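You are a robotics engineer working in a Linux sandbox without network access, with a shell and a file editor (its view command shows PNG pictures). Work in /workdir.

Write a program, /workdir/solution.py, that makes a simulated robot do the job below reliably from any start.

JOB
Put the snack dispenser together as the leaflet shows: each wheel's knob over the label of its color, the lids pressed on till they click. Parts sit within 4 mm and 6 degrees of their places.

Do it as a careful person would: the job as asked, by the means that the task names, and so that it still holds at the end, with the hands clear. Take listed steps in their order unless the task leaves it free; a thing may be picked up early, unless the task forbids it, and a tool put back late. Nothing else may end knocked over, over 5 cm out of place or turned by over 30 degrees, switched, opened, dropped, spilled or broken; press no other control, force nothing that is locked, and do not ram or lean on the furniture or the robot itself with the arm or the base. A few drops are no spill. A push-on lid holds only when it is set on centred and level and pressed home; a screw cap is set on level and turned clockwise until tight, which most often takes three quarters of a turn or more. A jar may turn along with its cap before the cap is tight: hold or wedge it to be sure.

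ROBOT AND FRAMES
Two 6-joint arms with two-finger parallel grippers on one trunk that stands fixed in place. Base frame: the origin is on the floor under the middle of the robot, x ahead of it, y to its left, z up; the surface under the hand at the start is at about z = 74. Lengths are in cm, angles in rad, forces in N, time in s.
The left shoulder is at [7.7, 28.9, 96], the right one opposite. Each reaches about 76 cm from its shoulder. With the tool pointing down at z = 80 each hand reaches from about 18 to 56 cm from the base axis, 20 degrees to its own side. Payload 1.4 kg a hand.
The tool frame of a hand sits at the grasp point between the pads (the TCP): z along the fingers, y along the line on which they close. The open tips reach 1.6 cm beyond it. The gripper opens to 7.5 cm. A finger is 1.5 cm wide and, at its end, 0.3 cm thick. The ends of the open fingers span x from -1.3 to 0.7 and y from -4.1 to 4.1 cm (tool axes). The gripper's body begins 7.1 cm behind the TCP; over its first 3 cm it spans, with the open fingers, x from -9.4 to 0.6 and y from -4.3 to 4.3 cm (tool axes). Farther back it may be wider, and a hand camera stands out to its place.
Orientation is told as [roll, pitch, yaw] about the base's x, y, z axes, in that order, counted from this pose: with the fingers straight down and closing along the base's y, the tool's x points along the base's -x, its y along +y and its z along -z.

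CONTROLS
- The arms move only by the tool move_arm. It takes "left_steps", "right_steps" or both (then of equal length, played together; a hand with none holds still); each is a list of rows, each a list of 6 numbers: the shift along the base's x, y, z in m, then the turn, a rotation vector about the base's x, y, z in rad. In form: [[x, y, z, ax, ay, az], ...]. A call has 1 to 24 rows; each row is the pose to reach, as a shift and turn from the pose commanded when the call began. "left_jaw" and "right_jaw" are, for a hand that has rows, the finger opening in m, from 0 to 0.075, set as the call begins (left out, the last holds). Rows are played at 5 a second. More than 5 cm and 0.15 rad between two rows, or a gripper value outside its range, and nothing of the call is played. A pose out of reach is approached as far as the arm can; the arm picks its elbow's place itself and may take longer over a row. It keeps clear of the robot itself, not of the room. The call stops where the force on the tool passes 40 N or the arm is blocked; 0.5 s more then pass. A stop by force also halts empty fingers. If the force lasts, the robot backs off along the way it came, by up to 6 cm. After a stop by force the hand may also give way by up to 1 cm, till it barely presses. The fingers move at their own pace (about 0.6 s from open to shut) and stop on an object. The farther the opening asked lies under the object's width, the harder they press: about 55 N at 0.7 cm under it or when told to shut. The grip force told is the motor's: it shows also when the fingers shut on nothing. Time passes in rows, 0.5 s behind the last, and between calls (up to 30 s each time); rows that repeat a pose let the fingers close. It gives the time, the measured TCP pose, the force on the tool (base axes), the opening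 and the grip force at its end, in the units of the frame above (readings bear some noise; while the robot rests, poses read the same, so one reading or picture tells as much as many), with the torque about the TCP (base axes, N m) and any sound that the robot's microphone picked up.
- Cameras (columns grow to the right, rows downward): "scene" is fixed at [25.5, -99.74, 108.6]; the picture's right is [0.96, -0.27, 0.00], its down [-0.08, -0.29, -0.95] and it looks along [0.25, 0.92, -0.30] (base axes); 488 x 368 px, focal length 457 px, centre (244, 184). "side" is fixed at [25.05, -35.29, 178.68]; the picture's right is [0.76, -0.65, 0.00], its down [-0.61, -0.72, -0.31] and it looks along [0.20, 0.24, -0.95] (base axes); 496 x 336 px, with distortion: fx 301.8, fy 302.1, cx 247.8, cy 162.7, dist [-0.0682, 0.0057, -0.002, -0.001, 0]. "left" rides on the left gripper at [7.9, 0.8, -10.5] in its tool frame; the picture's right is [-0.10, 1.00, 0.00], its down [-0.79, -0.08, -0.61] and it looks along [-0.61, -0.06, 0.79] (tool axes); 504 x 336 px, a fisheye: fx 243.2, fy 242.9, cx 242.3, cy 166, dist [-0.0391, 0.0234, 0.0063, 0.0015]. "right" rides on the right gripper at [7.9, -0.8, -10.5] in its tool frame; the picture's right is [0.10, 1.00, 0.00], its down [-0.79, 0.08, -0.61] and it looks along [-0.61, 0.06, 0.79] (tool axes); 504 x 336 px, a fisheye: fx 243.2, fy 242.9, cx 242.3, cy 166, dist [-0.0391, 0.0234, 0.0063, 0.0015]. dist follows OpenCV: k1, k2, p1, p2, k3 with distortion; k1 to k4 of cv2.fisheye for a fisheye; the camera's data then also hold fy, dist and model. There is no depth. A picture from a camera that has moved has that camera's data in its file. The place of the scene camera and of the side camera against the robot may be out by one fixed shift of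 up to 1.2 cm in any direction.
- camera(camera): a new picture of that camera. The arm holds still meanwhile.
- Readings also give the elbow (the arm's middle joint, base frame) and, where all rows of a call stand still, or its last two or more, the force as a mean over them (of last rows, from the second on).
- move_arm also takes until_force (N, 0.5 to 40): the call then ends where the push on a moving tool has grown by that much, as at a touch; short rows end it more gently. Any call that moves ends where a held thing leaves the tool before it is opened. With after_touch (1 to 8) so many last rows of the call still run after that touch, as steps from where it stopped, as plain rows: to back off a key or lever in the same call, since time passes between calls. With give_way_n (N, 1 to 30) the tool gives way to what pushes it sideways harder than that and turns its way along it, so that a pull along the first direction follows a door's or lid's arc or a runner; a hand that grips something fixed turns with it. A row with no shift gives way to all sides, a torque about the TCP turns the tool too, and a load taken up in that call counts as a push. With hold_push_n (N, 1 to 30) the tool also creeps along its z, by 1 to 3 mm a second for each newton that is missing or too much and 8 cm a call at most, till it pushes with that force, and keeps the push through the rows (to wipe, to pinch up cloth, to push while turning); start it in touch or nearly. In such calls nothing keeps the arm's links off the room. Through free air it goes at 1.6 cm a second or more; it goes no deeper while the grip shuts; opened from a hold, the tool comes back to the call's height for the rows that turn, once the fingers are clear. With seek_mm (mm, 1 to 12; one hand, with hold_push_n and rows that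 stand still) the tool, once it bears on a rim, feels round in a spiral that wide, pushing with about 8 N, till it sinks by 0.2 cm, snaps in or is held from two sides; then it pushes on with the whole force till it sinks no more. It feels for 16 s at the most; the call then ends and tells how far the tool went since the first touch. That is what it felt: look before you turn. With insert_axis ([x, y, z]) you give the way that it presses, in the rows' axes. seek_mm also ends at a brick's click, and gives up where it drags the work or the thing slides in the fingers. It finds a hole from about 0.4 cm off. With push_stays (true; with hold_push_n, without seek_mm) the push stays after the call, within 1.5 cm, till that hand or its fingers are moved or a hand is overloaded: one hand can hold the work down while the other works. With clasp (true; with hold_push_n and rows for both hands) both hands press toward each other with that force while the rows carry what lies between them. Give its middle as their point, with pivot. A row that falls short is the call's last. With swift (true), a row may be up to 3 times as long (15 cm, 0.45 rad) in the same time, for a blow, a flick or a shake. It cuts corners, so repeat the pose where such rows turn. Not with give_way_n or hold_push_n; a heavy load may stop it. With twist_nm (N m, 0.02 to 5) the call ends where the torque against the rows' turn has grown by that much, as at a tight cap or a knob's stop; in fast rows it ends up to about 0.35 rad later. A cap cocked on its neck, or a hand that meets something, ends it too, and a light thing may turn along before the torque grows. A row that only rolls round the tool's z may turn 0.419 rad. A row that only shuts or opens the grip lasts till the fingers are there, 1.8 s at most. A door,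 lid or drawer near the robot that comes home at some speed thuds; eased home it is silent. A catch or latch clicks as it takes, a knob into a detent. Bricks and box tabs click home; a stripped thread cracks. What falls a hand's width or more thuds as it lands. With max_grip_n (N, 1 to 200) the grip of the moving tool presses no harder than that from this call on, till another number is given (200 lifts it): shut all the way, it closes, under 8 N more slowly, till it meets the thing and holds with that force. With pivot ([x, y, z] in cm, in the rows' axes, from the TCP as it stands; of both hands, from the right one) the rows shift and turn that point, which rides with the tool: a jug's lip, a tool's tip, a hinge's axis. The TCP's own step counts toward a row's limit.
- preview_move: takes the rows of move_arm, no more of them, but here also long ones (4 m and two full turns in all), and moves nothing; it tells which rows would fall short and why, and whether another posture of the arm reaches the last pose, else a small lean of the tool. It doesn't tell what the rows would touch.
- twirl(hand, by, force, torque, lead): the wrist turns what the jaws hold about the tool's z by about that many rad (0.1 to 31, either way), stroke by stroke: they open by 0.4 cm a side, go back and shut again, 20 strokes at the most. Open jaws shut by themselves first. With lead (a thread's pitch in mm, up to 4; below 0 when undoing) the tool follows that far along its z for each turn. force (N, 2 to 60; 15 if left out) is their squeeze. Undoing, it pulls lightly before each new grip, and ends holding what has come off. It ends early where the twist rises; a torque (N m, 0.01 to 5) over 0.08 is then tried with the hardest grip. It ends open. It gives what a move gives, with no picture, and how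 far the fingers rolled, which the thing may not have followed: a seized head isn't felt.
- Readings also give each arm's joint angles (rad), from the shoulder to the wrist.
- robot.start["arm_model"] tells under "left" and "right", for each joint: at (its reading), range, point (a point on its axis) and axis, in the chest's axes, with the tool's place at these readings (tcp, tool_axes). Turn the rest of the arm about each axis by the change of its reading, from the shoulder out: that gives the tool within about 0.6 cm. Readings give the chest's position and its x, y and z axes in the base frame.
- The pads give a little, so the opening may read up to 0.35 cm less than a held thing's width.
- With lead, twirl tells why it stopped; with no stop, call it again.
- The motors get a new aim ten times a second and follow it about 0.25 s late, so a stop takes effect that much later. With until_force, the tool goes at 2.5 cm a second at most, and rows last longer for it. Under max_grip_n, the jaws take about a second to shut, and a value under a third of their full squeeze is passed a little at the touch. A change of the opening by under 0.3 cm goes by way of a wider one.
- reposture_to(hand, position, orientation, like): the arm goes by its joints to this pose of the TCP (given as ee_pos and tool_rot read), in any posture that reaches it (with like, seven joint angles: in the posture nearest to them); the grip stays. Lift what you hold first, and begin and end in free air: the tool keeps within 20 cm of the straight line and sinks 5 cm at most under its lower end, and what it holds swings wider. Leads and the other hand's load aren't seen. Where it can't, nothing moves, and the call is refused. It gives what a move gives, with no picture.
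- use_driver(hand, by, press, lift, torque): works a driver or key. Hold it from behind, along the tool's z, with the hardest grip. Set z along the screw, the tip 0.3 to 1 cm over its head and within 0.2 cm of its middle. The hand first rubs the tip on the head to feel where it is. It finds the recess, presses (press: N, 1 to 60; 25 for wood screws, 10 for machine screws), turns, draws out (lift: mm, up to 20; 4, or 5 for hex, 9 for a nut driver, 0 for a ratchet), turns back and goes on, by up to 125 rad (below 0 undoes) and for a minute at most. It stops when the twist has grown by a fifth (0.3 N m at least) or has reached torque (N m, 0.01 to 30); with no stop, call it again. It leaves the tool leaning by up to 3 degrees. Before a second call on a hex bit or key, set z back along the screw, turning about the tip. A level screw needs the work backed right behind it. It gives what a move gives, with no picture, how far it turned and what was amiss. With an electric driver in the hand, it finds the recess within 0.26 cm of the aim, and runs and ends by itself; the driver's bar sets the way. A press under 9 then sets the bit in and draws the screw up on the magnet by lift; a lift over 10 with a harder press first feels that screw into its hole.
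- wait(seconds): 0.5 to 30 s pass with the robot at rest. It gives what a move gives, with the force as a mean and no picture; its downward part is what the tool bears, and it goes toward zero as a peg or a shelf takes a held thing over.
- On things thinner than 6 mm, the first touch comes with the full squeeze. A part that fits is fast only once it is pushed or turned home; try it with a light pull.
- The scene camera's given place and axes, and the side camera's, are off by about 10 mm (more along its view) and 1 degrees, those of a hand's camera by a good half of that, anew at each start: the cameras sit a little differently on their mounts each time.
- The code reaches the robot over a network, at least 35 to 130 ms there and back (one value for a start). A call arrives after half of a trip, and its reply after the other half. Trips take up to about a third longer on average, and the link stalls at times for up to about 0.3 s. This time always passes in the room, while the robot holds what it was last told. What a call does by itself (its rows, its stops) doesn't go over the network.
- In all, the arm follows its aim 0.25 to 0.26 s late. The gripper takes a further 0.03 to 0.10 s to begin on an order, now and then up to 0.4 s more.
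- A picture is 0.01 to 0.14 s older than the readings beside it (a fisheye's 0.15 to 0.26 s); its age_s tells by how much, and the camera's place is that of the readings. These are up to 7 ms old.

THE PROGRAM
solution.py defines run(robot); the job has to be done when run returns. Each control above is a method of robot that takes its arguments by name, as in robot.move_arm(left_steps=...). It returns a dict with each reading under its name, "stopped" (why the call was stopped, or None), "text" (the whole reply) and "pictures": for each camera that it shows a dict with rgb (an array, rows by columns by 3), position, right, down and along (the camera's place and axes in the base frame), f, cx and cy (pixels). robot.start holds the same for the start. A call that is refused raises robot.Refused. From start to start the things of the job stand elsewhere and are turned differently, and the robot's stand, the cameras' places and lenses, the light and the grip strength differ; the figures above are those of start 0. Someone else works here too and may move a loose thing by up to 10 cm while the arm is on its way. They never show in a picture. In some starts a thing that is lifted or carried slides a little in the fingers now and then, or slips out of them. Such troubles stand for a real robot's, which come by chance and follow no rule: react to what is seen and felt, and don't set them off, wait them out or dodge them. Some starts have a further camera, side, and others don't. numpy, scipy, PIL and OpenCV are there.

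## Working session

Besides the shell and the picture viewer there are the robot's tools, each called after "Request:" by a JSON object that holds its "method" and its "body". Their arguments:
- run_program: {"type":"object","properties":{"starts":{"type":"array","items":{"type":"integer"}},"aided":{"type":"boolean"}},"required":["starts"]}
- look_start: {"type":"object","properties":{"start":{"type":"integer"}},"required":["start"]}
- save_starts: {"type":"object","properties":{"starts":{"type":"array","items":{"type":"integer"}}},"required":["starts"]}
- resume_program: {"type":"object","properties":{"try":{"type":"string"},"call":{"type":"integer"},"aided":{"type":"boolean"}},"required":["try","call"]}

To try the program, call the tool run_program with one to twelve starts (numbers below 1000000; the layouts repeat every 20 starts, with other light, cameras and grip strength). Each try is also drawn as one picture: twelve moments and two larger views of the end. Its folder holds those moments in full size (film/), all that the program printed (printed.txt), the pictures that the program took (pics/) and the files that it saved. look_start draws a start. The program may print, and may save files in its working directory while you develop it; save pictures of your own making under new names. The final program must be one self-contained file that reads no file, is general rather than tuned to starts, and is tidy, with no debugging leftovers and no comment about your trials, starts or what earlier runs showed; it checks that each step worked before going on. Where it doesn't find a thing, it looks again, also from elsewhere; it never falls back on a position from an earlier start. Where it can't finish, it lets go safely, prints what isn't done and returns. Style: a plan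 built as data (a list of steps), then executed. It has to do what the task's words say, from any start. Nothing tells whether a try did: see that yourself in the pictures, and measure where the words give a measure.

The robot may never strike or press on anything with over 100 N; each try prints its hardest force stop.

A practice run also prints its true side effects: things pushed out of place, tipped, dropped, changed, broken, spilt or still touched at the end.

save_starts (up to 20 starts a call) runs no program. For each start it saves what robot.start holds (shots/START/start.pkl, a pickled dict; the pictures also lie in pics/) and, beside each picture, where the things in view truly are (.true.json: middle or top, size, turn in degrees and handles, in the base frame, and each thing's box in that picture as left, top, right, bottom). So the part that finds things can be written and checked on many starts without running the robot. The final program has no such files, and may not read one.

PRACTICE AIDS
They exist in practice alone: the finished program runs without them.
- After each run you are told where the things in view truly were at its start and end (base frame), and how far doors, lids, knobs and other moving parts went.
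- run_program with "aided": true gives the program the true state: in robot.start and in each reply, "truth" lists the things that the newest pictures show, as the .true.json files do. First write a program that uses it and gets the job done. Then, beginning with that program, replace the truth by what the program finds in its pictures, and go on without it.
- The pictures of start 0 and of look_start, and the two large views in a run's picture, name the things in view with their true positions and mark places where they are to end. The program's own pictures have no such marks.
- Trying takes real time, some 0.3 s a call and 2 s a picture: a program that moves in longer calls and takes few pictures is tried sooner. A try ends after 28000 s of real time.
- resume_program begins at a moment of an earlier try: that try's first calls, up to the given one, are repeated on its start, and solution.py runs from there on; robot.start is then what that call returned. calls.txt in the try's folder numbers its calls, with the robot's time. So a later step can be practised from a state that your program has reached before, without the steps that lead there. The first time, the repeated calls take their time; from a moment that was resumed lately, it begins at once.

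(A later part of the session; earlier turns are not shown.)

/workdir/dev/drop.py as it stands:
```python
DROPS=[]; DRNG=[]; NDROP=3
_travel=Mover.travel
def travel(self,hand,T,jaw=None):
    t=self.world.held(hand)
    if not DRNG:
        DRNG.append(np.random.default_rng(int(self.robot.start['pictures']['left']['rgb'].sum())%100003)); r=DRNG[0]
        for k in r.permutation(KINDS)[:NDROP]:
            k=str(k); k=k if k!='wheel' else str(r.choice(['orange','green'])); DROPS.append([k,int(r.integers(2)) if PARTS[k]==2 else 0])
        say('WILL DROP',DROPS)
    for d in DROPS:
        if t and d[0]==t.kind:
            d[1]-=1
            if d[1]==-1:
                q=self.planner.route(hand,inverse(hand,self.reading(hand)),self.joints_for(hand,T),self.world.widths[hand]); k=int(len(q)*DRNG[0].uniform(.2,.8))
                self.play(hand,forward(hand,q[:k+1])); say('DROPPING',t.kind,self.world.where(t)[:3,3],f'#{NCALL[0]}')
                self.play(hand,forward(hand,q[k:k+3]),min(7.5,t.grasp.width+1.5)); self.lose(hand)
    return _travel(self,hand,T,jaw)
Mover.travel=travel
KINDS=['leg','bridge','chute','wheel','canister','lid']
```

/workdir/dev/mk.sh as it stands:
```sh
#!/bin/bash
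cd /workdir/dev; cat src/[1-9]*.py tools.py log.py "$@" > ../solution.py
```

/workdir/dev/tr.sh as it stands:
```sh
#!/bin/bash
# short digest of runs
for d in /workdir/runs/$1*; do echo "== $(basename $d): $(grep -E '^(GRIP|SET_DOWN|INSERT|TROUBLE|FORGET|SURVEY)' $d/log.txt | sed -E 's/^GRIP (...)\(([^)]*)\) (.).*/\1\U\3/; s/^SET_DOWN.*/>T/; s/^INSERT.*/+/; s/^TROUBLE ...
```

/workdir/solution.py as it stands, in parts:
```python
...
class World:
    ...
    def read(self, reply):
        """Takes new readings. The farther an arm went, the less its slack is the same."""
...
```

Request:
{"method": "run_program", "body": {"starts": [210,211,212,213,214,215]}}

```text
start 210: the program ran to its end; ended at 907 s after 683 calls; force stops 0; side effects: none; picture: runs/027_start210/film.png
truly, at the start (base frame, cm): dispenser foot middle [49.9, 0.6, 75.9], turned -164.0 degrees; bridge board middle [29.7, 4.8, 74.8], turned -96.0 degrees; steel leg middle [45.1, -18.9, 79.6], turned -78.0 degrees; chute middle [45.7, 22.1, 78.4], turned -119.0 degrees; orange paddle wheel middle [26.7, 24.1, 75.6], turned -64.0 degrees; clear canister middle [56.5, 17.7, 79.6], turned 114.0 degrees; steel leg middle [46.6, -25.8, 79.6], turned -78.0 degrees; chute middle [33.6, 42.0, 78.4], turned 13.0 degrees; green paddle wheel middle [37.7, 29.1, 75.9], turned -4.0 degrees; clear canister middle [57.9, 35.7, 79.6], turned 54.0 degrees; canister lid middle [33.2, -26.2, 75.3], turned 16.0 degrees; canister lid middle [45.0, -44.2, 75.3], turned -153.0 degrees; packing block middle [45.8, -22.3, 75.3], turned -78.0 degrees
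truly, at the end (base frame, cm): dispenser foot middle [40.7, 1.0, 75.9], turned -175.0 degrees; bridge board middle [40.8, 0.9, 84.9], turned 5.0 degrees; steel leg middle [51.5, 1.9, 80.8], turned -40.0 degrees; chute middle [45.5, 1.4, 87.7], turned -176.0 degrees; orange paddle wheel middle [45.4, 2.3, 88.5], turned -176.0 degrees; clear canister middle [36.0, 0.5, 96.5], turned -176.0 degrees; steel leg middle [30.0, 0.0, 80.8], turned 39.0 degrees; chute middle [36.1, 0.5, 87.7], turned -175.0 degrees; green paddle wheel middle [36.0, 1.2, 88.5], turned -175.0 degrees; clear canister middle [45.5, 1.4, 96.5], turned 3.0 degrees; canister lid middle [45.5, 1.4, 102.8], turned 3.0 degrees; canister lid middle [36.0, 0.5, 102.8], turned 5.0 degrees; packing block middle [45.8, -22.4, 75.3], turned -78.0 degrees
The dispenser is assembled.

start 211: the program ran to its end; ended at 911 s after 707 calls; force stops 0; side effects: none; picture: runs/027_start211/film.png
truly, at the start (base frame, cm): dispenser foot middle [50.0, -12.2, 75.9], turned -1.0 degrees; bridge board middle [31.8, -3.8, 74.8], turned -91.0 degrees; steel leg middle [54.9, -29.3, 79.6], turned -78.0 degrees; chute middle [59.5, 0.3, 78.4], turned -147.0 degrees; orange paddle wheel middle [51.6, 28.4, 75.6], turned -176.0 degrees; clear canister middle [61.6, 10.9, 79.6], turned -86.0 degrees; steel leg middle [56.4, -36.2, 79.6], turned -78.0 degrees; chute middle [67.0, 30.5, 78.4], turned 72.0 degrees; green paddle wheel middle [43.0, 16.1, 75.9], turned -85.0 degrees; clear canister middle [35.3, 33.0, 79.6], turned -96.0 degrees; canister lid middle [39.3, -30.2, 75.3], turned 162.0 degrees; canister lid middle [33.5, -44.0, 75.3], turned -170.0 degrees; packing block middle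 [55.6, -32.7, 75.3], turned -78.0 degrees
truly, at the end (base frame, cm): dispenser foot middle [40.5, -2.5, 75.9], turned -32.0 degrees; bridge board middle [40.5, -2.5, 84.9], turned 148.0 degrees; steel leg middle [49.6, -8.2, 80.8], turned -49.0 degrees; chute middle [44.5, -5.0, 87.7], turned 148.0 degrees; orange paddle wheel middle [36.1, -0.6, 88.5], turned -32.0 degrees; clear canister middle [36.6, 0.0, 96.5], turned -31.0 degrees; steel leg middle [31.3, 3.2, 80.8], turned 33.0 degrees; chute middle [36.5, 0.0, 87.7], turned -32.0 degrees; green paddle wheel middle [44.3, -5.5, 88.5], turned -32.0 degrees; clear canister middle [44.6, -5.0, 96.5], turned 148.0 degrees; canister lid middle [44.6, -5.0, 102.8], turned 149.0 degrees; canister lid middle [36.6, 0.0, 102.8], turned -31.0 degrees; packing block middle [55.6, -32.7, 75.3], turned -77.0 degrees
The dispenser is assembled.

start 212: the program ran to its end; ended at 922 s after 706 calls; force stops 0; side effects: none; picture: runs/027_start212/film.png
truly, at the start (base frame, cm): dispenser foot middle [47.3, -3.2, 75.9], turned -85.0 degrees; bridge board middle [31.9, -0.4, 74.8], turned -103.0 degrees; steel leg middle [52.5, -22.7, 79.6], turned -72.0 degrees; chute middle [30.8, 21.4, 78.4], turned -160.0 degrees; orange paddle wheel middle [63.8, 20.8, 75.6], turned 27.0 degrees; clear canister middle [45.5, 29.6, 79.6], turned -92.0 degrees; steel leg middle [54.6, -29.4, 79.6], turned -72.0 degrees; chute middle [40.9, 43.6, 78.4], turned 84.0 degrees; green paddle wheel middle [62.0, -5.1, 75.9], turned -89.0 degrees; clear canister middle [63.1, 33.9, 79.6], turned -37.0 degrees; canister lid middle [40.0, -21.8, 75.3], turned -2.0 degrees; canister lid middle [35.4,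 -36.1, 75.3], turned -170.0 degrees; packing block middle [53.6, -26.0, 75.3], turned -72.0 degrees
truly, at the end (base frame, cm): dispenser foot middle [42.6, -1.6, 75.9], turned -65.0 degrees; bridge board middle [42.6, -1.7, 84.9], turned -65.0 degrees; steel leg middle [38.0, 8.2, 80.8], turned -30.0 degrees; chute middle [40.6, 2.6, 87.7], turned -65.0 degrees; orange paddle wheel middle [40.0, 2.4, 88.5], turned -65.0 degrees; clear canister middle [40.6, 2.6, 96.5], turned 115.0 degrees; steel leg middle [47.2, -11.4, 80.8], turned -43.0 degrees; chute middle [44.6, -5.9, 87.7], turned -65.0 degrees; green paddle wheel middle [44.1, -6.2, 88.5], turned -65.0 degrees; clear canister middle [44.6, -5.9, 96.5], turned -65.0 degrees; canister lid middle [44.6, -5.9, 102.8], turned -65.0 degrees; canister lid middle [40.6, 2.6, 102.8], turned -65.0 degrees; packing block middle [53.4, -26.1, 75.3], turned -73.0 degrees
The dispenser is assembled.

start 213: the program ran to its end; ended at 958 s after 715 calls; force stops 0; side effects: none; picture: runs/027_start213/film.png
truly, at the start (base frame, cm): dispenser foot middle [52.6, -6.8, 75.9], turned -5.0 degrees; bridge board middle [29.8, -3.6, 74.8], turned -95.0 degrees; steel leg middle [46.8, -22.4, 79.6], turned -100.0 degrees; chute middle [42.7, 40.9, 78.4], turned -141.0 degrees; orange paddle wheel middle [31.9, 35.3, 75.6], turned 144.0 degrees; clear canister middle [48.3, 8.4, 79.6], turned -59.0 degrees; steel leg middle [45.5, -29.3, 79.6], turned -100.0 degrees; chute middle [61.4, 31.5, 78.4], turned 96.0 degrees; green paddle wheel middle [36.5, 21.5, 75.9], turned 150.0 degrees; clear canister middle [61.1, 17.1, 79.6], turned -129.0 degrees; canister lid middle [36.7, -31.4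, 75.3], turned -81.0 degrees; canister lid middle [34.7, -42.8, 75.3], turned 34.0 degrees; packing block middle [46.1, -25.9, 75.3], turned -100.0 degrees
truly, at the end (base frame, cm): dispenser foot middle [42.7, 0.3, 75.9], turned -84.0 degrees; bridge board middle [42.7, 0.3, 84.9], turned -84.0 degrees; steel leg middle [43.8, -10.5, 80.8], turned -82.0 degrees; chute middle [43.2, -4.4, 87.7], turned -83.0 degrees; orange paddle wheel middle [41.4, 4.9, 88.5], turned -84.0 degrees; clear canister middle [43.2, -4.4, 96.5], turned -84.0 degrees; steel leg middle [41.6, 11.0, 80.8], turned -53.0 degrees; chute middle [42.2, 5.0, 87.7], turned 96.0 degrees; green paddle wheel middle [42.5, -4.5, 88.5], turned -83.0 degrees; clear canister middle [42.2, 4.9, 96.5], turned 96.0 degrees; canister lid middle [42.2, 4.9, 102.8], turned -85.0 degrees; canister lid middle [43.2, -4.4, 102.8], turned 96.0 degrees; packing block middle [46.1, -25.9, 75.3], turned -101.0 degrees
The dispenser is assembled.

start 214: the program ran to its end; ended at 873 s after 653 calls; force stops 0; side effects: none; picture: runs/027_start214/film.png
truly, at the start (base frame, cm): dispenser foot middle [45.6, -9.4, 75.9], turned -34.0 degrees; bridge board middle [24.2, -15.0, 74.8], turned -98.0 degrees; steel leg middle [52.5, -29.5, 79.6], turned -86.0 degrees; chute middle [29.0, 30.8, 78.4], turned 160.0 degrees; orange paddle wheel middle [50.5, 30.0, 75.6], turned -90.0 degrees; clear canister middle [52.9, 11.5, 79.6], turned -71.0 degrees; steel leg middle [52.9, -36.4, 79.6], turned -86.0 degrees; chute middle [42.1, 13.2, 78.4], turned -133.0 degrees; green paddle wheel middle [31.0, 21.3, 75.9], turned -133.0 degrees; clear canister middle [62.8, 33.0, 79.6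], turned -47.0 degrees; canister lid middle [29.3, -35.3, 75.3], turned 143.0 degrees; canister lid middle [37.2, -48.0, 75.3], turned -77.0 degrees; packing block middle [52.7, -33.0, 75.3], turned -86.0 degrees
truly, at the end (base frame, cm): dispenser foot middle [39.0, -2.6, 75.9], turned -55.0 degrees; bridge board middle [39.0, -2.7, 84.9], turned -55.0 degrees; steel leg middle [32.8, 6.2, 80.8], turned -25.0 degrees; chute middle [36.3, 1.2, 87.7], turned 125.0 degrees; orange paddle wheel middle [35.5, 0.6, 88.5], turned -55.0 degrees; clear canister middle [41.8, -6.5, 96.5], turned -56.0 degrees; steel leg middle [45.2, -11.5, 80.8], turned -40.0 degrees; chute middle [41.7, -6.5, 87.7], turned 125.0 degrees; green paddle wheel middle [41.0, -7.0, 88.5], turned -55.0 degrees; clear canister middle [36.4, 1.2, 96.5], turned -56.0 degrees; canister lid middle [41.8, -6.5, 102.8], turned 124.0 degrees; canister lid middle [36.4, 1.2, 102.8], turned -56.0 degrees; packing block middle [52.6, -33.0, 75.3], turned -86.0 degrees; candy chimney middle [27.5, 81.5, 76.0], turned -90.0 degrees
The dispenser is assembled.

start 215: the program ran to its end; ended at 951 s after 730 calls; force stops 0; side effects: none; picture: runs/027_start215/film.png
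truly, at the start (base frame, cm): dispenser foot middle [44.3, -1.2, 75.9], turned 83.0 degrees; bridge board middle [29.5, -6.3, 74.8], turned -101.0 degrees; steel leg middle [44.0, -22.5, 79.6], turned -90.0 degrees; chute middle [34.0, 18.7, 78.4], turned -37.0 degrees; orange paddle wheel middle [50.5, 41.4, 75.6], turned -84.0 degrees; clear canister middle [58.8, 3.8, 79.6], turned -165.0 degrees; steel leg middle [44.0, -29.5, 79.6], turned -90.0 degrees; chute middle [47.7, 19.5, 78.4], turned 146.0 degrees; green paddle wheel middle [44.6, 30.5, 75.9], turned -85.0 degrees; clear canister middle [72.3, 28.1, 79.6], turned 103.0 degrees; canister lid middle [33.4, -28.6, 75.3], turned -58.0 degrees; canister lid middle [56.4, -21.9, 75.3], turned 73.0 degrees; packing block middle [44.0, -26.0, 75.3], turned -90.0 degrees
truly, at the end (base frame, cm): dispenser foot middle [41.1, -2.5, 75.9], turned 143.0 degrees; bridge board middle [41.1, -2.5, 84.9], turned -37.0 degrees; steel leg middle [49.7, -9.0, 80.8], turned -114.0 degrees; chute middle [44.9, -5.3, 87.7], turned -38.0 degrees; orange paddle wheel middle [45.5, -4.5, 88.5], turned 142.0 degrees; clear canister middle [44.9, -5.3, 96.5], turned -38.0 degrees; steel leg middle [32.4, 4.0, 80.8], turned 9.0 degrees; chute middle [37.4, 0.4, 87.7], turned -37.0 degrees; green paddle wheel middle [37.8, 1.0, 88.5], turned 143.0 degrees; clear canister middle [37.4, 0.4, 96.5], turned 144.0 degrees; canister lid middle [44.9, -5.3, 102.8], turned -38.0 degrees; canister lid middle [37.4, 0.4, 102.8], turned 143.0 degrees; packing block middle [43.8, -26.0, 75.3], turned -90.0 degrees
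The dispenser is assembled.
```

```bash
cd /workdir; dev/tr.sh 027; cat dev/res.py; ls runs/027_start210 | grep -v '^v[0-9]'; cat runs/027_start210/printed.txt
```

```text
== 027_start210: S briL>T fooR legR+ legR+ briL+ chuL+ chuL+ oraL>T oraL+ greL>T greL+ canL+ canL+ lidR+ lidR+ 
== 027_start211: S briR>T fooR chuR>T legR+ legR+ briR+ chuR+ chuL+ oraL+ greR+ canL+ canL>T canL+ lidR+ lidR+ 
== 027_start212: S briL>T fooL greR>T legR+ legR+ briL+ chuL+ chuL+ oraL>T oraL+ greR+ canL+ canL+ lidR+ lidR+ 
== 027_start213: S canL>T fooL fooR legR+ legR+ briL+ chuL+ chuL+ oraL>T oraR+ greL>T greL+ canL+ canL+ lidR+ lidR+ 
== 027_start214: S fooR fooR legR+ legR+ briL+ chuL+ chuL+ oraL+ greL+ canL+ canL+ lidR+ lidR+ 
== 027_start215: S briL>T fooL fooR legR+ legR+ briL+ chuR+ chuL+ oraL+ greL+ canL>T canL+ canL>T canL+ lidR+ lidR+ 
def resumed(robot):
    st=dict(robot.start); st['pictures']={}; tr={}
    for c in ('scene','side','left','right'):
        try: r=robot.camera(camera=c)
        except robot.Refused: continue
        st['pictures'].update(r['pictures'])
        for t in r['truth']: tr[t['name'],tuple(np.round(t['centre']))]=t
    robot.start=st; s=Builder(robot); W=s.world
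    H={'foot':1.9,'bridge':.8,'leg':5.25,'chute':4.4,'canister':5.6,'lid':1.35,'block':1.3}
    tr=[t for t in tr.values() if t['name'] in TNAMES]; tr.sort(key=lambda t:t['name']!='dispenser foot')
    for t in tr:
        n=TNAMES[t['name']]; z=t['centre'][2]-H.get(n,0); T=pose(rz(t['yaw']*DEG),t['centre'][:2]+[z])
        th=W.add(Thing(n,T),variances((.1,.1,.01),(.1,.1,.7))); W.things.append(th)
        if n in SEATS and z>74+RESTS[n][0][2,3]+1:
            R=inv(s.foot.T)@T; th.side=0 if n=='bridge' else int(np.sign(R[0,3])); S=seat_pose(n,th.side)
            th.home=min([S@u for u in SEATS[n].turns],key=lambda U:norm(gap(U,R)[3:])); W.reset(th,s.foot,th.home.copy(),W.SEATED)
    for h in SIDE: s.look(h)
    for h in SIDE:
        s.park(h); s.look(h)
    for h in SIDE:
        if s.watch(h,s.foot.T[:3,3]+[0,0,10]): s.look(h)
        s.park(h); s.look(h)
    return s
calls.txt
film
film.png
log.txt
pics
printed.txt
solution.py
The dispenser is assembled.
```

View /workdir/runs/027_start211/film.png

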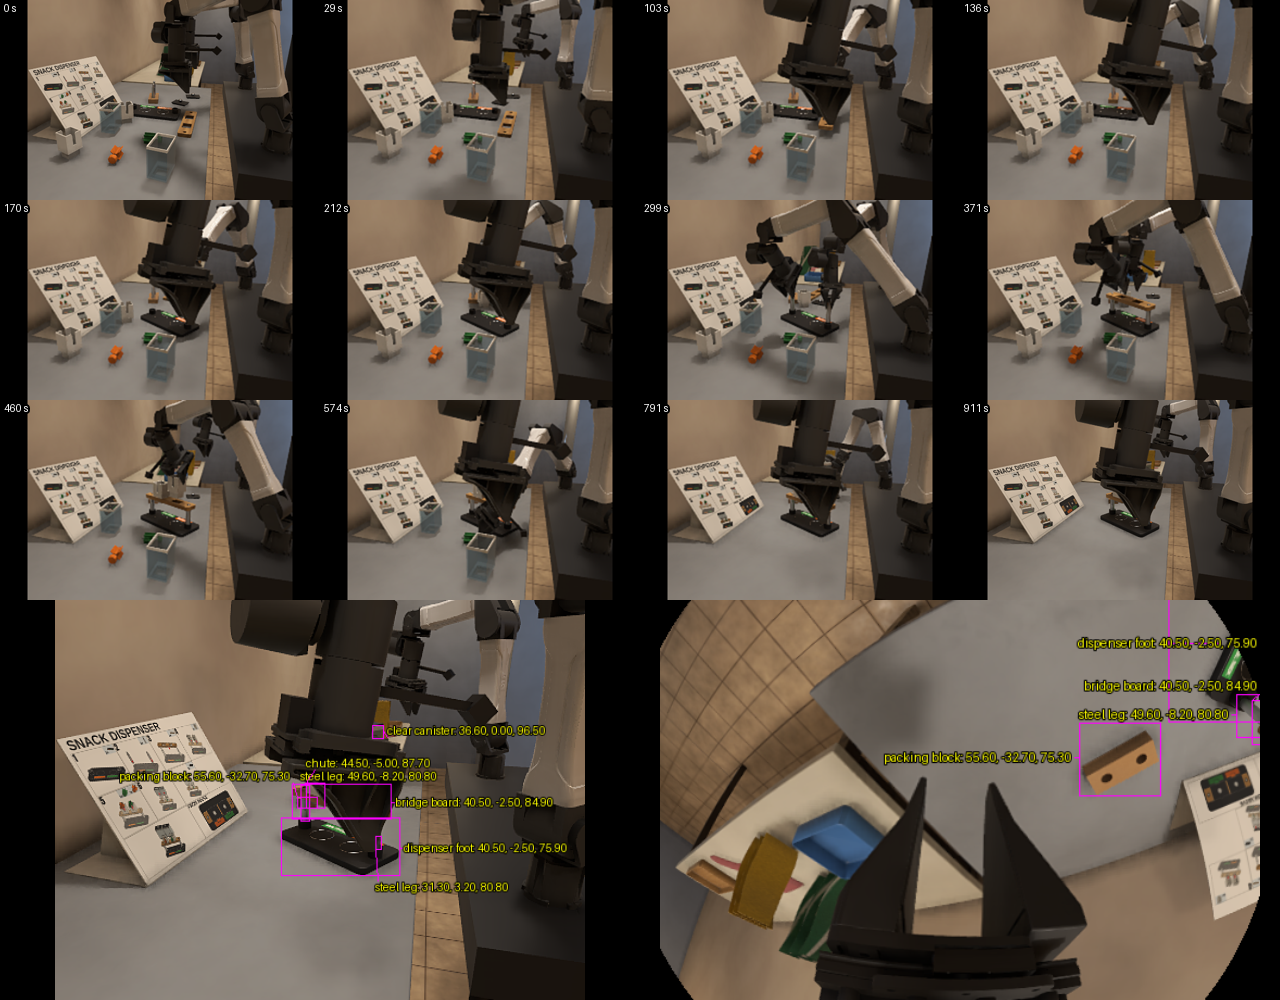

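```bash
cd /workdir; cat > dev/endsheet.py <<'E'
import sys,glob,cv2,numpy as np
rows=[]
for d in sorted(glob.glob(f'/workdir/runs/{sys.argv[1]}*')):
    fs=sorted([f for f in glob.glob(d+'/pics/*.png') if not f.split('/')[-1].startswith('000_')],key=lambda f:int(f.split('/')[-1].split('_')[0]))[-6:]
    ims=[(255*(cv2.imread(f)[::-1,::-1]/255.)**.7).astype(np.uint8) for f in (fs[1],fs[2],fs[4],fs[5])]
    ims=[np.ascontiguousarray(i[20:300,90:430]) for i in ims]
    cv2.putText(ims[0],d.split('start')[1],(4,20),0,.7,(0,255,255),2); rows.append(np.hstack(ims))
cv2.imwrite('/workdir/v/end.png',np.vstack(rows))
E
python3 dev/endsheet.py 027; grep -h FITTED runs/027_*/log.txt | cut -c1-700
```

```text
FITTED [('leg', 1, [0.1, 0.2, 0.3, -0.1, 0.1, 0.1]), ('leg', -1, [-0.1, 0.1, 0.4, 0.0, -0.0, 0.1]), ('bridge', 0, [-0.2, -0.1, 0.4, 0.0, 0.0, 0.2]), ('chute', -1, [-0.2, 0.7, 0.8, 0.2, 0.1, -0.7]), ('chute', 1, [-0.4, 0.1, 1.0, 0.8, 0.2, -0.2]), ('orange', -1, [-0.1, -1.0, 1.3, 1.1, 0.1, 0.0]), ('green', 1, [-0.2, 1.0, 0.5, -0.9, 0.1, 0.5]), ('canister', 1, [0.4, 0.4, 0.2, 0.6, 0.2, -0.5]), ('canister', -1, [-1.1, 0.1, 0.5, 0.6, 0.1, 1.0]), ('lid', 1, [0.8, -0.1, 0.1, -0.9, 0.1, -0.7]), ('lid', -1, [-1.5, -1.8, 0.8, -0.5, 0.1, -1.8])]
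FITTED [('leg', -1, [0.2, -0.0, 0.5, 0.1, -0.1, 0.1]), ('leg', 1, [0.1, 0.0, 0.6, 0.1, 0.1, -0.0]), ('bridge', 0, [0.5, -1.0, 0.5, -0.0, 0.1, 0.3]), ('chute', 1, [0.7, 0.8, 1.9, 0.4, 0.2, 0.2]), ('chute', -1, [-0.5, 0.6, 1.9, 0.4, -0.7, -0.1]), ('orange', -1, [1.2, 0.5, 0.9, 0.2, 0.4, -0.1]), ('green', 1, [1.2, 2.1, 0.8, -0.5, -1.1, 1.2]), ('canister', -1, [-0.1, 0.1, 0.4, 0.0, 0.1, 1.1]), ('canister', 1, [1.5, -0.3, 0.2, 0.1, -0.1, -0.3]), ('lid', 1, [1.3, -0.2, 0.7, -0.4, -0.1, -0.0]), ('lid', -1, [-0.4, 0.2, 1.0, 1.3, 0.2, 0.4])]
FITTED [('leg', 1, [0.1, -0.0, 0.5, 0.4, -0.1, 0.1]), ('leg', -1, [-0.1, 0.2, 0.9, 0.4, 0.2, 0.2]), ('bridge', 0, [0.4, -0.5, 0.3, 0.2, 0.1, 0.2]), ('chute', -1, [0.2, -0.5, 1.1, 0.7, 0.5, 0.5]), ('chute', 1, [0.3, 0.4, 1.1, 0.4, 0.5, 0.5]), ('orange', -1, [0.9, 1.4, -0.0, -0.8, -0.4, -1.1]), ('green', 1, [1.0, 1.6, 0.4, -0.4, 0.4, -1.1]), ('canister', 1, [1.5, -0.8, 0.7, 0.5, -0.3, -0.3]), ('canister', -1, [0.5, -1.6, 1.0, 0.4, -0.1, 0.0]), ('lid', 1, [0.9, -1.0, 0.6, -0.4, 0.0, -0.3]), ('lid', -1, [0.2, -1.8, 1.5, 1.6, -0.0, 0.2])]
FITTED [('leg', -1, [-0.2, 0.2, 0.5, 0.3, 0.1, 0.2]), ('leg', 1, [0.2, 0.2, 0.5, 0.2, -0.0, 0.0]), ('bridge', 0, [0.1, -0.1, 0.4, 0.2, 0.0, 0.1]), ('chute', -1, [-0.2, 0.4, -0.0, 0.7, -0.6, 0.1]), ('chute', 1, [0.7, 0.5, 1.4, 0.1, -0.3, 0.4]), ('orange', -1, [0.3, 0.1, 0.7, -0.4, 0.0, 1.8]), ('green', 1, [-0.1, 1.2, 0.7, -0.5, -0.5, 1.6]), ('canister', 1, [0.9, -1.3, 1.1, 0.5, 0.3, -0.7]), ('canister', -1, [0.0, -0.8, 1.4, -0.4, -1.1, -0.4]), ('lid', 1, [0.4, -1.2, 0.5, -1.0, -0.6, -0.1]), ('lid', -1, [0.9, -2.0, 1.5, 1.1, 0.0, -0.4])]
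FITTED [('leg', -1, [0.2, 0.6, 0.9, 0.5, -0.0, 0.2]), ('bridge', 0, [0.2, 0.5, 0.4, 0.1, -0.1, 0.2]), ('chute', 1, [0.3, 0.7, 0.3, 0.5, -0.0, -0.0]), ('chute', -1, [-0.4, 1.0, 0.8, -0.5, -0.2, -0.6]), ('orange', -1, [-0.4, -1.3, 1.0, -0.1, -0.1, -0.1]), ('green', 1, [-0.4, 0.4, 0.4, -0.3, -0.4, -0.7]), ('canister', 1, [-0.0, 0.6, 0.1, 0.2, -0.2, 0.9]), ('canister', -1, [0.3, 0.1, 0.6, 0.2, -0.1, -0.7]), ('lid', -1, [-0.1, 0.2, 0.5, 1.6, 0.1, -1.0]), ('lid', 1, [0.0, 1.3, -0.2, -0.9, -0.2, -0.5]), ('leg', 1, [0.4, -0.0, 0.3, -0.1, -0.3, 0.0])]
FITTED [('leg', 1, [-0.2, 0.4, 0.6, -0.1, 0.0, 0.0]), ('bridge', 0, [-0.7, 0.1, 0.6, 0.1, -0.0, -0.1]), ('chute', 1, [-0.4, -0.1, 1.6, -0.1, -0.6, 0.0]), ('chute', -1, [-0.8, 0.2, 0.8, 0.2, -0.1, -0.5]), ('orange', -1, [-0.7, -0.5, 0.8, -0.0, -0.0, -0.3]), ('green', 1, [0.3, 0.3, 0.8, 0.1, 2.4, -1.6]), ('canister', -1, [-0.7, -1.2, 0.2, -0.1, -0.0, -1.3]), ('canister', 1, [-0.3, -1.9, 0.5, 0.2, 0.3, 1.0]), ('lid', 1, [0.9, -1.8, 0.6, -1.4, -0.1, 0.5]), ('lid', -1, [-0.4, -1.1, 0.7, 1.1, 0.2, -1.6]), ('leg', -1, [-0.2, 0.5, 0.7, 0.2, -0.1, 0.0])]
```

View /workdir/v/end.png

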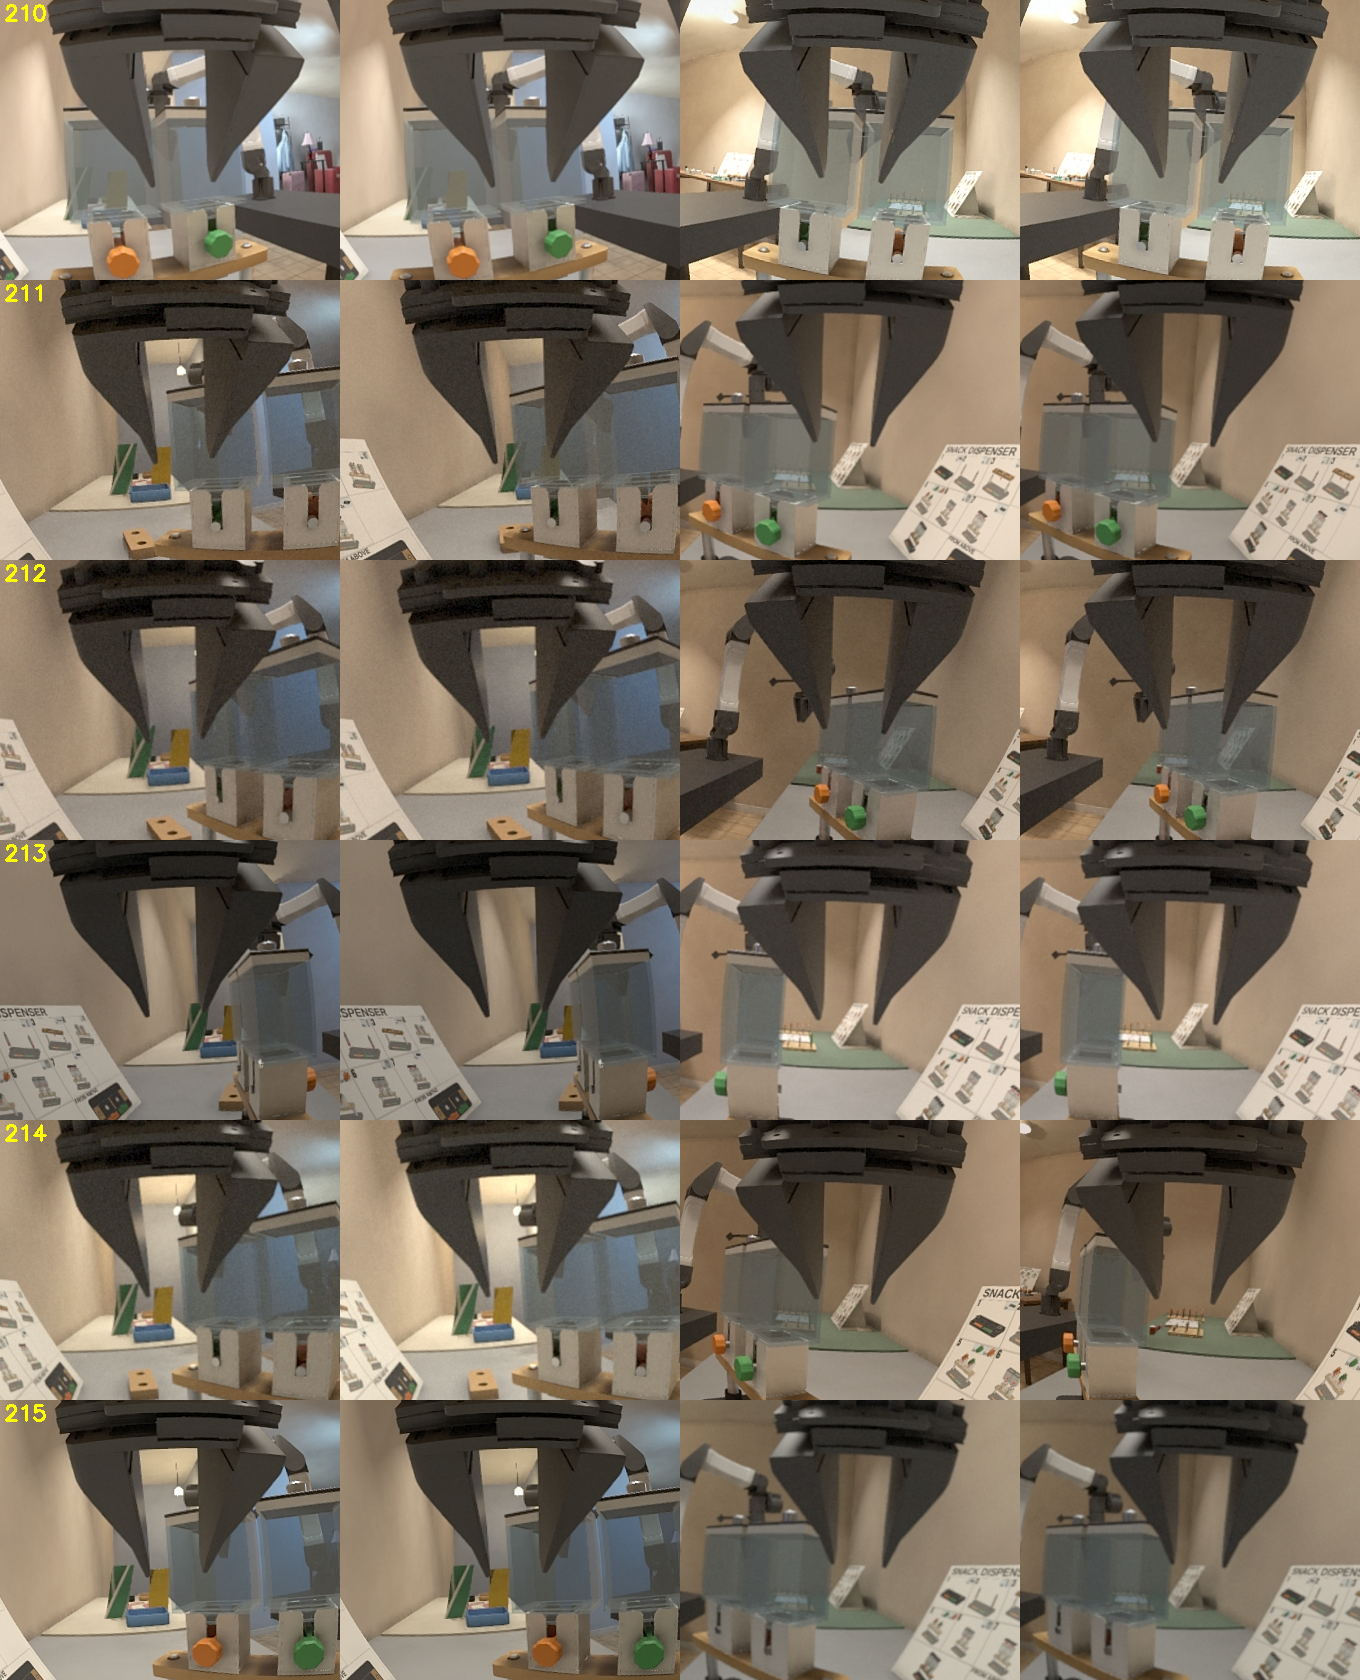

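```bash
cd /workdir; cat > dev/endsheet.py <<'E'
"""For each try: the two pictures, taken after both wheels went in, that show most orange and green."""
import sys,glob,cv2,numpy as np
tiles=[]
for pat in sys.argv[1:]:
  for d in sorted(glob.glob(f'/workdir/runs/{pat}*')):
    fs=sorted([f for f in glob.glob(d+'/pics/*.png') if not f.split('/')[-1].startswith('000_')],key=lambda f:int(f.split('/')[-1].split('_')[0]))[-42:]
    best=[]
    for f in fs:
        im=cv2.imread(f); h=cv2.cvtColor(im,cv2.COLOR_BGR2HSV); sc=[]
        for m in ((h[...,0]<14)&(h[...,1]>165)&(h[...,2]>110),(abs(h[...,0].astype(int)-60)<22)&(h[...,1]>110)&(h[...,2]>60)):
            n,_,st,_=cv2.connectedComponentsWithStats(cv2.dilate(m.astype(np.uint8),np.ones((5,5)))); a=np.sort(np.r_[0,0,st[1:,4]])[::-1]; sc.append(a[1])
        best.append((min(sc),f))
    for _,f in sorted(best)[::-1][:1]:
        im=np.ascontiguousarray((255*(cv2.imread(f)[::-1,::-1]/255.)**.7).astype(np.uint8)); cv2.putText(im,d.split('start')[1]+' '+f.split('/')[-1][:-4],(4,20),0,.7,(0,255,255),2); tiles.append(im)
tiles+=[np.zeros_like(tiles[0])]*(-len(tiles)%3)
cv2.imwrite('/workdir/v/end.png',np.vstack([np.hstack(tiles[i:i+3]) for i in range(0,len(tiles),3)]))
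E
python3 dev/endsheet.py 027; grep -ho "{'orange': -\?1, 'green': -\?1}" runs/02[2-7]_*/log.txt | sort | uniq -c; for d in runs/02[2-7]_*; do echo -n "$(basename $d):$(grep -ho "'orange': -\?1" $d/log.txt | sort -u | tr -d "'orange: " | tr '\n' ',') "; done
```

```text
     77 {'orange': -1, 'green': 1}
022_start100: 022_start101: 022_start104: 022_start107: 022_start109: 022_start113: 023_start205:-1, 023_start209:-1, 024_start200:-1, 024_start201: 024_start202:-1, 024_start203:-1, 024_start204:-1, 024_start206:-1, 024_start207:-1, 024_start208:-1, 025_start206:-1, 025_start301:-1, 025_start302:-1, 025_start303:-1, 027_start210:-1, 027_start211:-1, 027_start212:-1, 027_start213:-1, 027_start214:-1, 027_start215:-1, 
```

View /workdir/v/end.png

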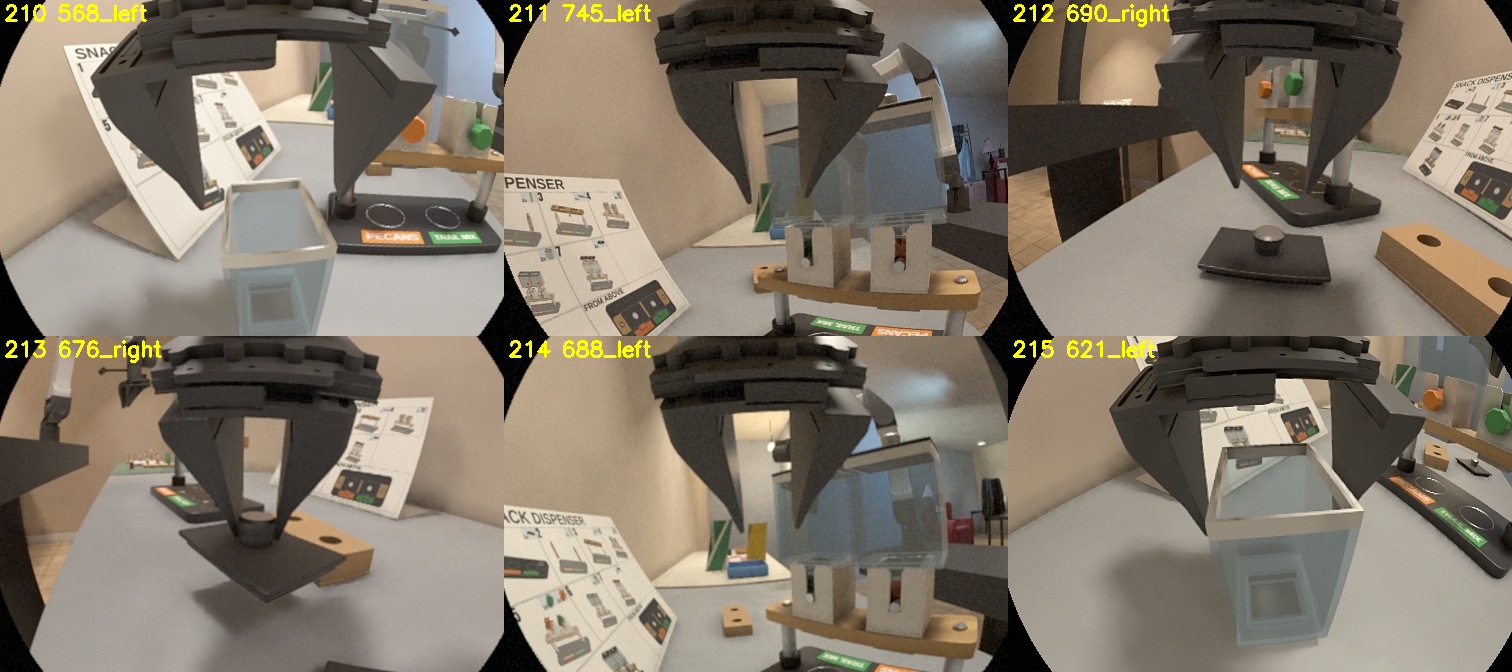

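```bash
cd /workdir/dev; sed -i "s/^KINDS=.*/KINDS=['leg','bridge','chute']; TRIES_PER_STEP=4; PLAN=PLAN[:6]/" drop.py; tail -2 drop.py; ./mk.sh drop.py; python3 -c "import ast;ast.parse(open('../solution.py').read())"
```

```text
Mover.travel=travel
KINDS=['leg','bridge','chute']; TRIES_PER_STEP=4; PLAN=PLAN[:6]
```

Request:
{"method": "run_program", "body": {"starts": [304,305,316,317,318], "aided": true}}

```text
start 304: the program ran to its end; ended at 1748 s after 885 calls; force stops 0; side effects: none; picture: runs/028_start304/film.png
truly, at the start (base frame, cm): dispenser foot middle [49.5, 5.0, 75.9], turned 180.0 degrees; bridge board middle [26.5, -4.4, 74.8], turned 78.0 degrees; steel leg middle [46.0, -6.4, 79.6], turned -91.0 degrees; chute middle [36.6, 17.6, 78.4], turned -115.0 degrees; orange paddle wheel middle [37.6, 43.5, 75.6], turned 0.0 degrees; clear canister middle [47.0, 23.2, 79.6], turned -46.0 degrees; steel leg middle [45.8, -13.4, 79.6], turned -91.0 degrees; chute middle [25.6, 22.1, 78.4], turned -85.0 degrees; green paddle wheel middle [59.4, 24.5, 75.9], turned 8.0 degrees; clear canister middle [58.7, 55.8, 79.6], turned 4.0 degrees; canister lid middle [40.1, -26.2, 75.3], turned 41.0 degrees; canister lid middle [27.9, -29.4, 75.3], turned -124.0 degrees; blue tub middle [46.5, -69.0, 76.5], turned -90.0 degrees; packing block middle [45.9, -9.9, 75.3], turned -91.0 degrees
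truly, at the end (base frame, cm): dispenser foot middle [40.7, 5.0, 75.9], turned -179.0 degrees; bridge board middle [38.7, 32.8, 74.8], turned -179.0 degrees; steel leg middle [87.1, -20.9, 75.0], turned 157.0 degrees; chute middle [36.6, 17.6, 78.4], turned -115.0 degrees; orange paddle wheel middle [37.6, 43.5, 75.6], turned 0.0 degrees; clear canister middle [47.0, 23.2, 79.6], turned -46.0 degrees; steel leg middle [45.8, -13.4, 79.6], turned -91.0 degrees; chute middle [25.6, 22.1, 78.4], turned -85.0 degrees; green paddle wheel middle [59.4, 24.5, 75.9], turned 8.0 degrees; clear canister middle [58.7, 55.8, 79.6], turned 4.0 degrees; canister lid middle [40.1, -26.2, 75.3], turned 41.0 degrees; canister lid middle [27.9, -29.4, 75.3], turned -124.0 degrees; blue tub middle [46.5, -69.0, 76.5], turned -90.0 degrees
Trouble: the bridge is no longer in the hand
Trouble: the leg is no longer in the hand
Trouble: not found: leg
Trouble: not found: leg
Trouble: not found: leg
Trouble: not found: leg
Not done: stand the legs in the sockets; set the bridge on the pegs; set the chutes into the bridge

start 305: the program ran to its end; ended at 806 s after 522 calls; force stops 0; side effects: none; picture: runs/028_start305/film.png
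truly, at the start (base frame, cm): dispenser foot middle [46.0, -1.0, 75.9], turned -87.0 degrees; bridge board middle [32.3, -5.9, 74.8], turned -93.0 degrees; steel leg middle [48.9, -20.6, 79.6], turned -61.0 degrees; chute middle [55.7, 25.6, 78.4], turned 147.0 degrees; orange paddle wheel middle [61.6, 15.1, 75.6], turned 139.0 degrees; clear canister middle [43.8, 29.7, 79.6], turned 112.0 degrees; steel leg middle [52.3, -26.7, 79.6], turned -61.0 degrees; chute middle [34.6, 38.8, 78.4], turned -166.0 degrees; green paddle wheel middle [31.5, 13.4, 75.9], turned 126.0 degrees; clear canister middle [66.9, 32.5, 79.6], turned 11.0 degrees; canister lid middle [35.6, -26.1, 75.3], turned 43.0 degrees; canister lid middle [38.6, -42.7, 75.3], turned 23.0 degrees; packing block middle [50.6, -23.7, 75.3], turned -61.0 degrees; leaflet middle [73.8, -12.9, 87.3], turned -99.0 degrees
truly, at the end (base frame, cm): dispenser foot middle [46.0, -1.0, 75.9], turned -87.0 degrees; bridge board middle [46.1, -1.0, 84.9], turned -87.0 degrees; steel leg middle [45.5, 9.8, 80.8], turned -26.0 degrees; chute middle [45.9, 3.6, 87.7], turned 92.0 degrees; orange paddle wheel middle [61.6, 15.1, 75.6], turned 139.0 degrees; clear canister middle [43.8, 29.7, 79.6], turned 112.0 degrees; steel leg middle [46.6, -11.8, 80.8], turned -40.0 degrees; chute middle [46.4, -5.7, 87.7], turned 93.0 degrees; green paddle wheel middle [31.5, 13.4, 75.9], turned 126.0 degrees; clear canister middle [66.9, 32.5, 79.6], turned 11.0 degrees; canister lid middle [35.6, -26.1, 75.3], turned 43.0 degrees; canister lid middle [38.6, -42.7, 75.3], turned 23.0 degrees; packing block middle [50.5, -23.7, 75.3], turned -61.0 degrees
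Trouble: the leg is no longer in the hand
Trouble: the bridge is no longer in the hand
Trouble: the chute is no longer in the hand
The dispenser is assembled.

start 316: the program ran to its end; ended at 888 s after 564 calls; force stops 0; side effects: none; picture: runs/028_start316/film.png
truly, at the start (base frame, cm): dispenser foot middle [53.6, -4.3, 75.9], turned -7.0 degrees; bridge board middle [29.3, 9.7, 74.8], turned 92.0 degrees; steel leg middle [38.9, -23.1, 79.6], turned -94.0 degrees; chute middle [50.3, 12.3, 78.4], turned -103.0 degrees; orange paddle wheel middle [34.9, 29.1, 75.6], turned 118.0 degrees; clear canister middle [62.5, 16.8, 79.6], turned -60.0 degrees; steel leg middle [38.5, -30.1, 79.6], turned -94.0 degrees; chute middle [45.4, 28.7, 78.4], turned 84.0 degrees; green paddle wheel middle [49.2, 37.6, 75.9], turned -133.0 degrees; clear canister middle [74.5, 16.9, 79.6], turned -12.0 degrees; canister lid middle [32.2, -10.8, 75.3], turned -62.0 degrees; canister lid middle [35.0, -41.5, 75.3], turned -14.0 degrees; packing block middle [38.7, -26.6, 75.3], turned -94.0 degrees
truly, at the end (base frame, cm): dispenser foot middle [43.9, 3.6, 75.9], turned -25.0 degrees; bridge board middle [43.8, 3.6, 84.9], turned 155.0 degrees; steel leg middle [53.6, -1.1, 80.8], turned -132.0 degrees; chute middle [48.0, 1.6, 87.7], turned -25.0 degrees; orange paddle wheel middle [37.8, 33.2, 75.6], turned 11.0 degrees; clear canister middle [62.5, 16.8, 79.6], turned -60.0 degrees; steel leg middle [34.1, 8.2, 80.8], turned 152.0 degrees; chute middle [39.5, 5.6, 87.7], turned 155.0 degrees; green paddle wheel middle [49.2, 37.6, 75.9], turned -133.0 degrees; clear canister middle [74.5, 16.9, 79.6], turned -12.0 degrees; canister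 lid middle [32.2, -10.8, 75.3], turned -62.0 degrees; canister lid middle [35.0, -41.5, 75.3], turned -14.0 degrees; packing block middle [38.6, -26.6, 75.3], turned -93.0 degrees; candy chimney middle [32.5, 86.5, 76.0], turned -90.0 degrees
Trouble: the bridge is no longer in the hand
Trouble: the leg is no longer in the hand
Trouble: the chute is no longer in the hand
The dispenser is assembled.

start 317: the program ran to its end; ended at 741 s after 487 calls; force stops 0; side effects: none; picture: runs/028_start317/film.png
truly, at the start (base frame, cm): dispenser foot middle [46.7, -8.8, 75.9], turned -80.0 degrees; bridge board middle [30.5, -5.7, 74.8], turned -105.0 degrees; steel leg middle [48.8, -28.5, 79.6], turned -87.0 degrees; chute middle [61.3, -12.9, 78.4], turned -163.0 degrees; orange paddle wheel middle [28.3, 24.9, 75.6], turned -9.0 degrees; clear canister middle [47.3, 15.4, 79.6], turned 33.0 degrees; steel leg middle [49.2, -35.5, 79.6], turned -87.0 degrees; chute middle [42.7, 30.7, 78.4], turned -47.0 degrees; green paddle wheel middle [32.5, 12.6, 75.9], turned 112.0 degrees; clear canister middle [67.6, 28.9, 79.6], turned 69.0 degrees; canister lid middle [32.6, -29.8, 75.3], turned 109.0 degrees; canister lid middle [49.7, -52.9, 75.3], turned -168.0 degrees; packing block middle [49.0, -32.0, 75.3], turned -87.0 degrees
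truly, at the end (base frame, cm): dispenser foot middle [46.7, -8.8, 75.9], turned -80.0 degrees; bridge board middle [46.7, -8.8, 84.9], turned -80.0 degrees; steel leg middle [44.8, 1.8, 80.8], turned -41.0 degrees; chute middle [47.5, -13.4, 87.7], turned -80.0 degrees; orange paddle wheel middle [28.3, 24.9, 75.6], turned -9.0 degrees; clear canister middle [47.3, 15.4, 79.6], turned 33.0 degrees; steel leg middle [48.5, -19.4, 80.8], turned -63.0 degrees; chute middle [45.9, -4.2, 87.7], turned -80.0 degrees; green paddle wheel middle [32.5, 12.6, 75.9], turned 112.0 degrees; clear canister middle [67.6, 28.9, 79.6], turned 69.0 degrees; canister lid middle [32.6, -29.8, 75.3], turned 109.0 degrees; canister lid middle [49.7, -52.9, 75.3], turned -168.0 degrees; packing block middle [48.9, -32.0, 75.3], turned -87.0 degrees; candy chimney middle [32.5, 81.5, 76.0], turned -90.0 degrees
Trouble: the chute is no longer in the hand
Trouble: the leg is no longer in the hand
Trouble: the bridge is no longer in the hand
The dispenser is assembled.

start 318: the program ran to its end; ended at 1784 s after 933 calls; force stops 0; side effects: none; picture: runs/028_start318/film.png
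truly, at the start (base frame, cm): dispenser foot middle [54.1, 1.7, 75.9], turned -91.0 degrees; bridge board middle [37.7, 2.6, 74.8], turned -90.0 degrees; steel leg middle [46.5, -16.4, 79.6], turned -86.0 degrees; chute middle [52.7, 20.9, 78.4], turned -162.0 degrees; orange paddle wheel middle [34.6, 36.3, 75.6], turned -6.0 degrees; clear canister middle [60.6, 31.2, 79.6], turned -159.0 degrees; steel leg middle [47.0, -23.4, 79.6], turned -86.0 degrees; chute middle [49.1, 31.2, 78.4], turned -162.0 degrees; green paddle wheel middle [41.5, 23.4, 75.9], turned -4.0 degrees; clear canister middle [51.5, 48.5, 79.6], turned -33.0 degrees; canister lid middle [59.4, -20.0, 75.3], turned -172.0 degrees; canister lid middle [53.5, -34.0, 75.3], turned -142.0 degrees; packing block middle [46.7, -19.9, 75.3], turned -86.0 degrees
truly, at the end (base frame, cm): dispenser foot middle [42.7, 0.5, 75.9], turned -82.0 degrees; bridge board middle [40.6, -32.5, 74.8], turned 110.0 degrees; steel leg middle [15.9, -15.4, 5.6], turned 144.0 degrees; chute middle [52.7, 20.9, 78.4], turned -162.0 degrees; orange paddle wheel middle [34.6, 36.3, 75.6], turned -6.0 degrees; clear canister middle [60.6, 31.2, 79.6], turned -159.0 degrees; steel leg middle [41.3, 11.2, 80.8], turned -46.0 degrees; chute middle [49.1, 31.2, 78.4], turned -162.0 degrees; green paddle wheel middle [41.5, 23.4, 75.9], turned -4.0 degrees; clear canister middle [51.5, 48.5, 79.6], turned -33.0 degrees; canister lid middle [59.4, -20.0, 75.3], turned -172.0 degrees; canister lid middle [53.5, -34.0, 75.3], turned -142.0 degrees; packing block middle [46.7, -20.0, 75.3], turned -86.0 degrees
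Trouble: the bridge is no longer in the hand
Trouble: the bridge is no longer in the hand
Trouble: the foot is not where it was
Trouble: the leg is no longer in the hand
Trouble: not found: leg
Trouble: not found: leg
Trouble: not found: leg
Not done: stand the legs in the sockets; set the bridge on the pegs; set the chutes into the bridge
```

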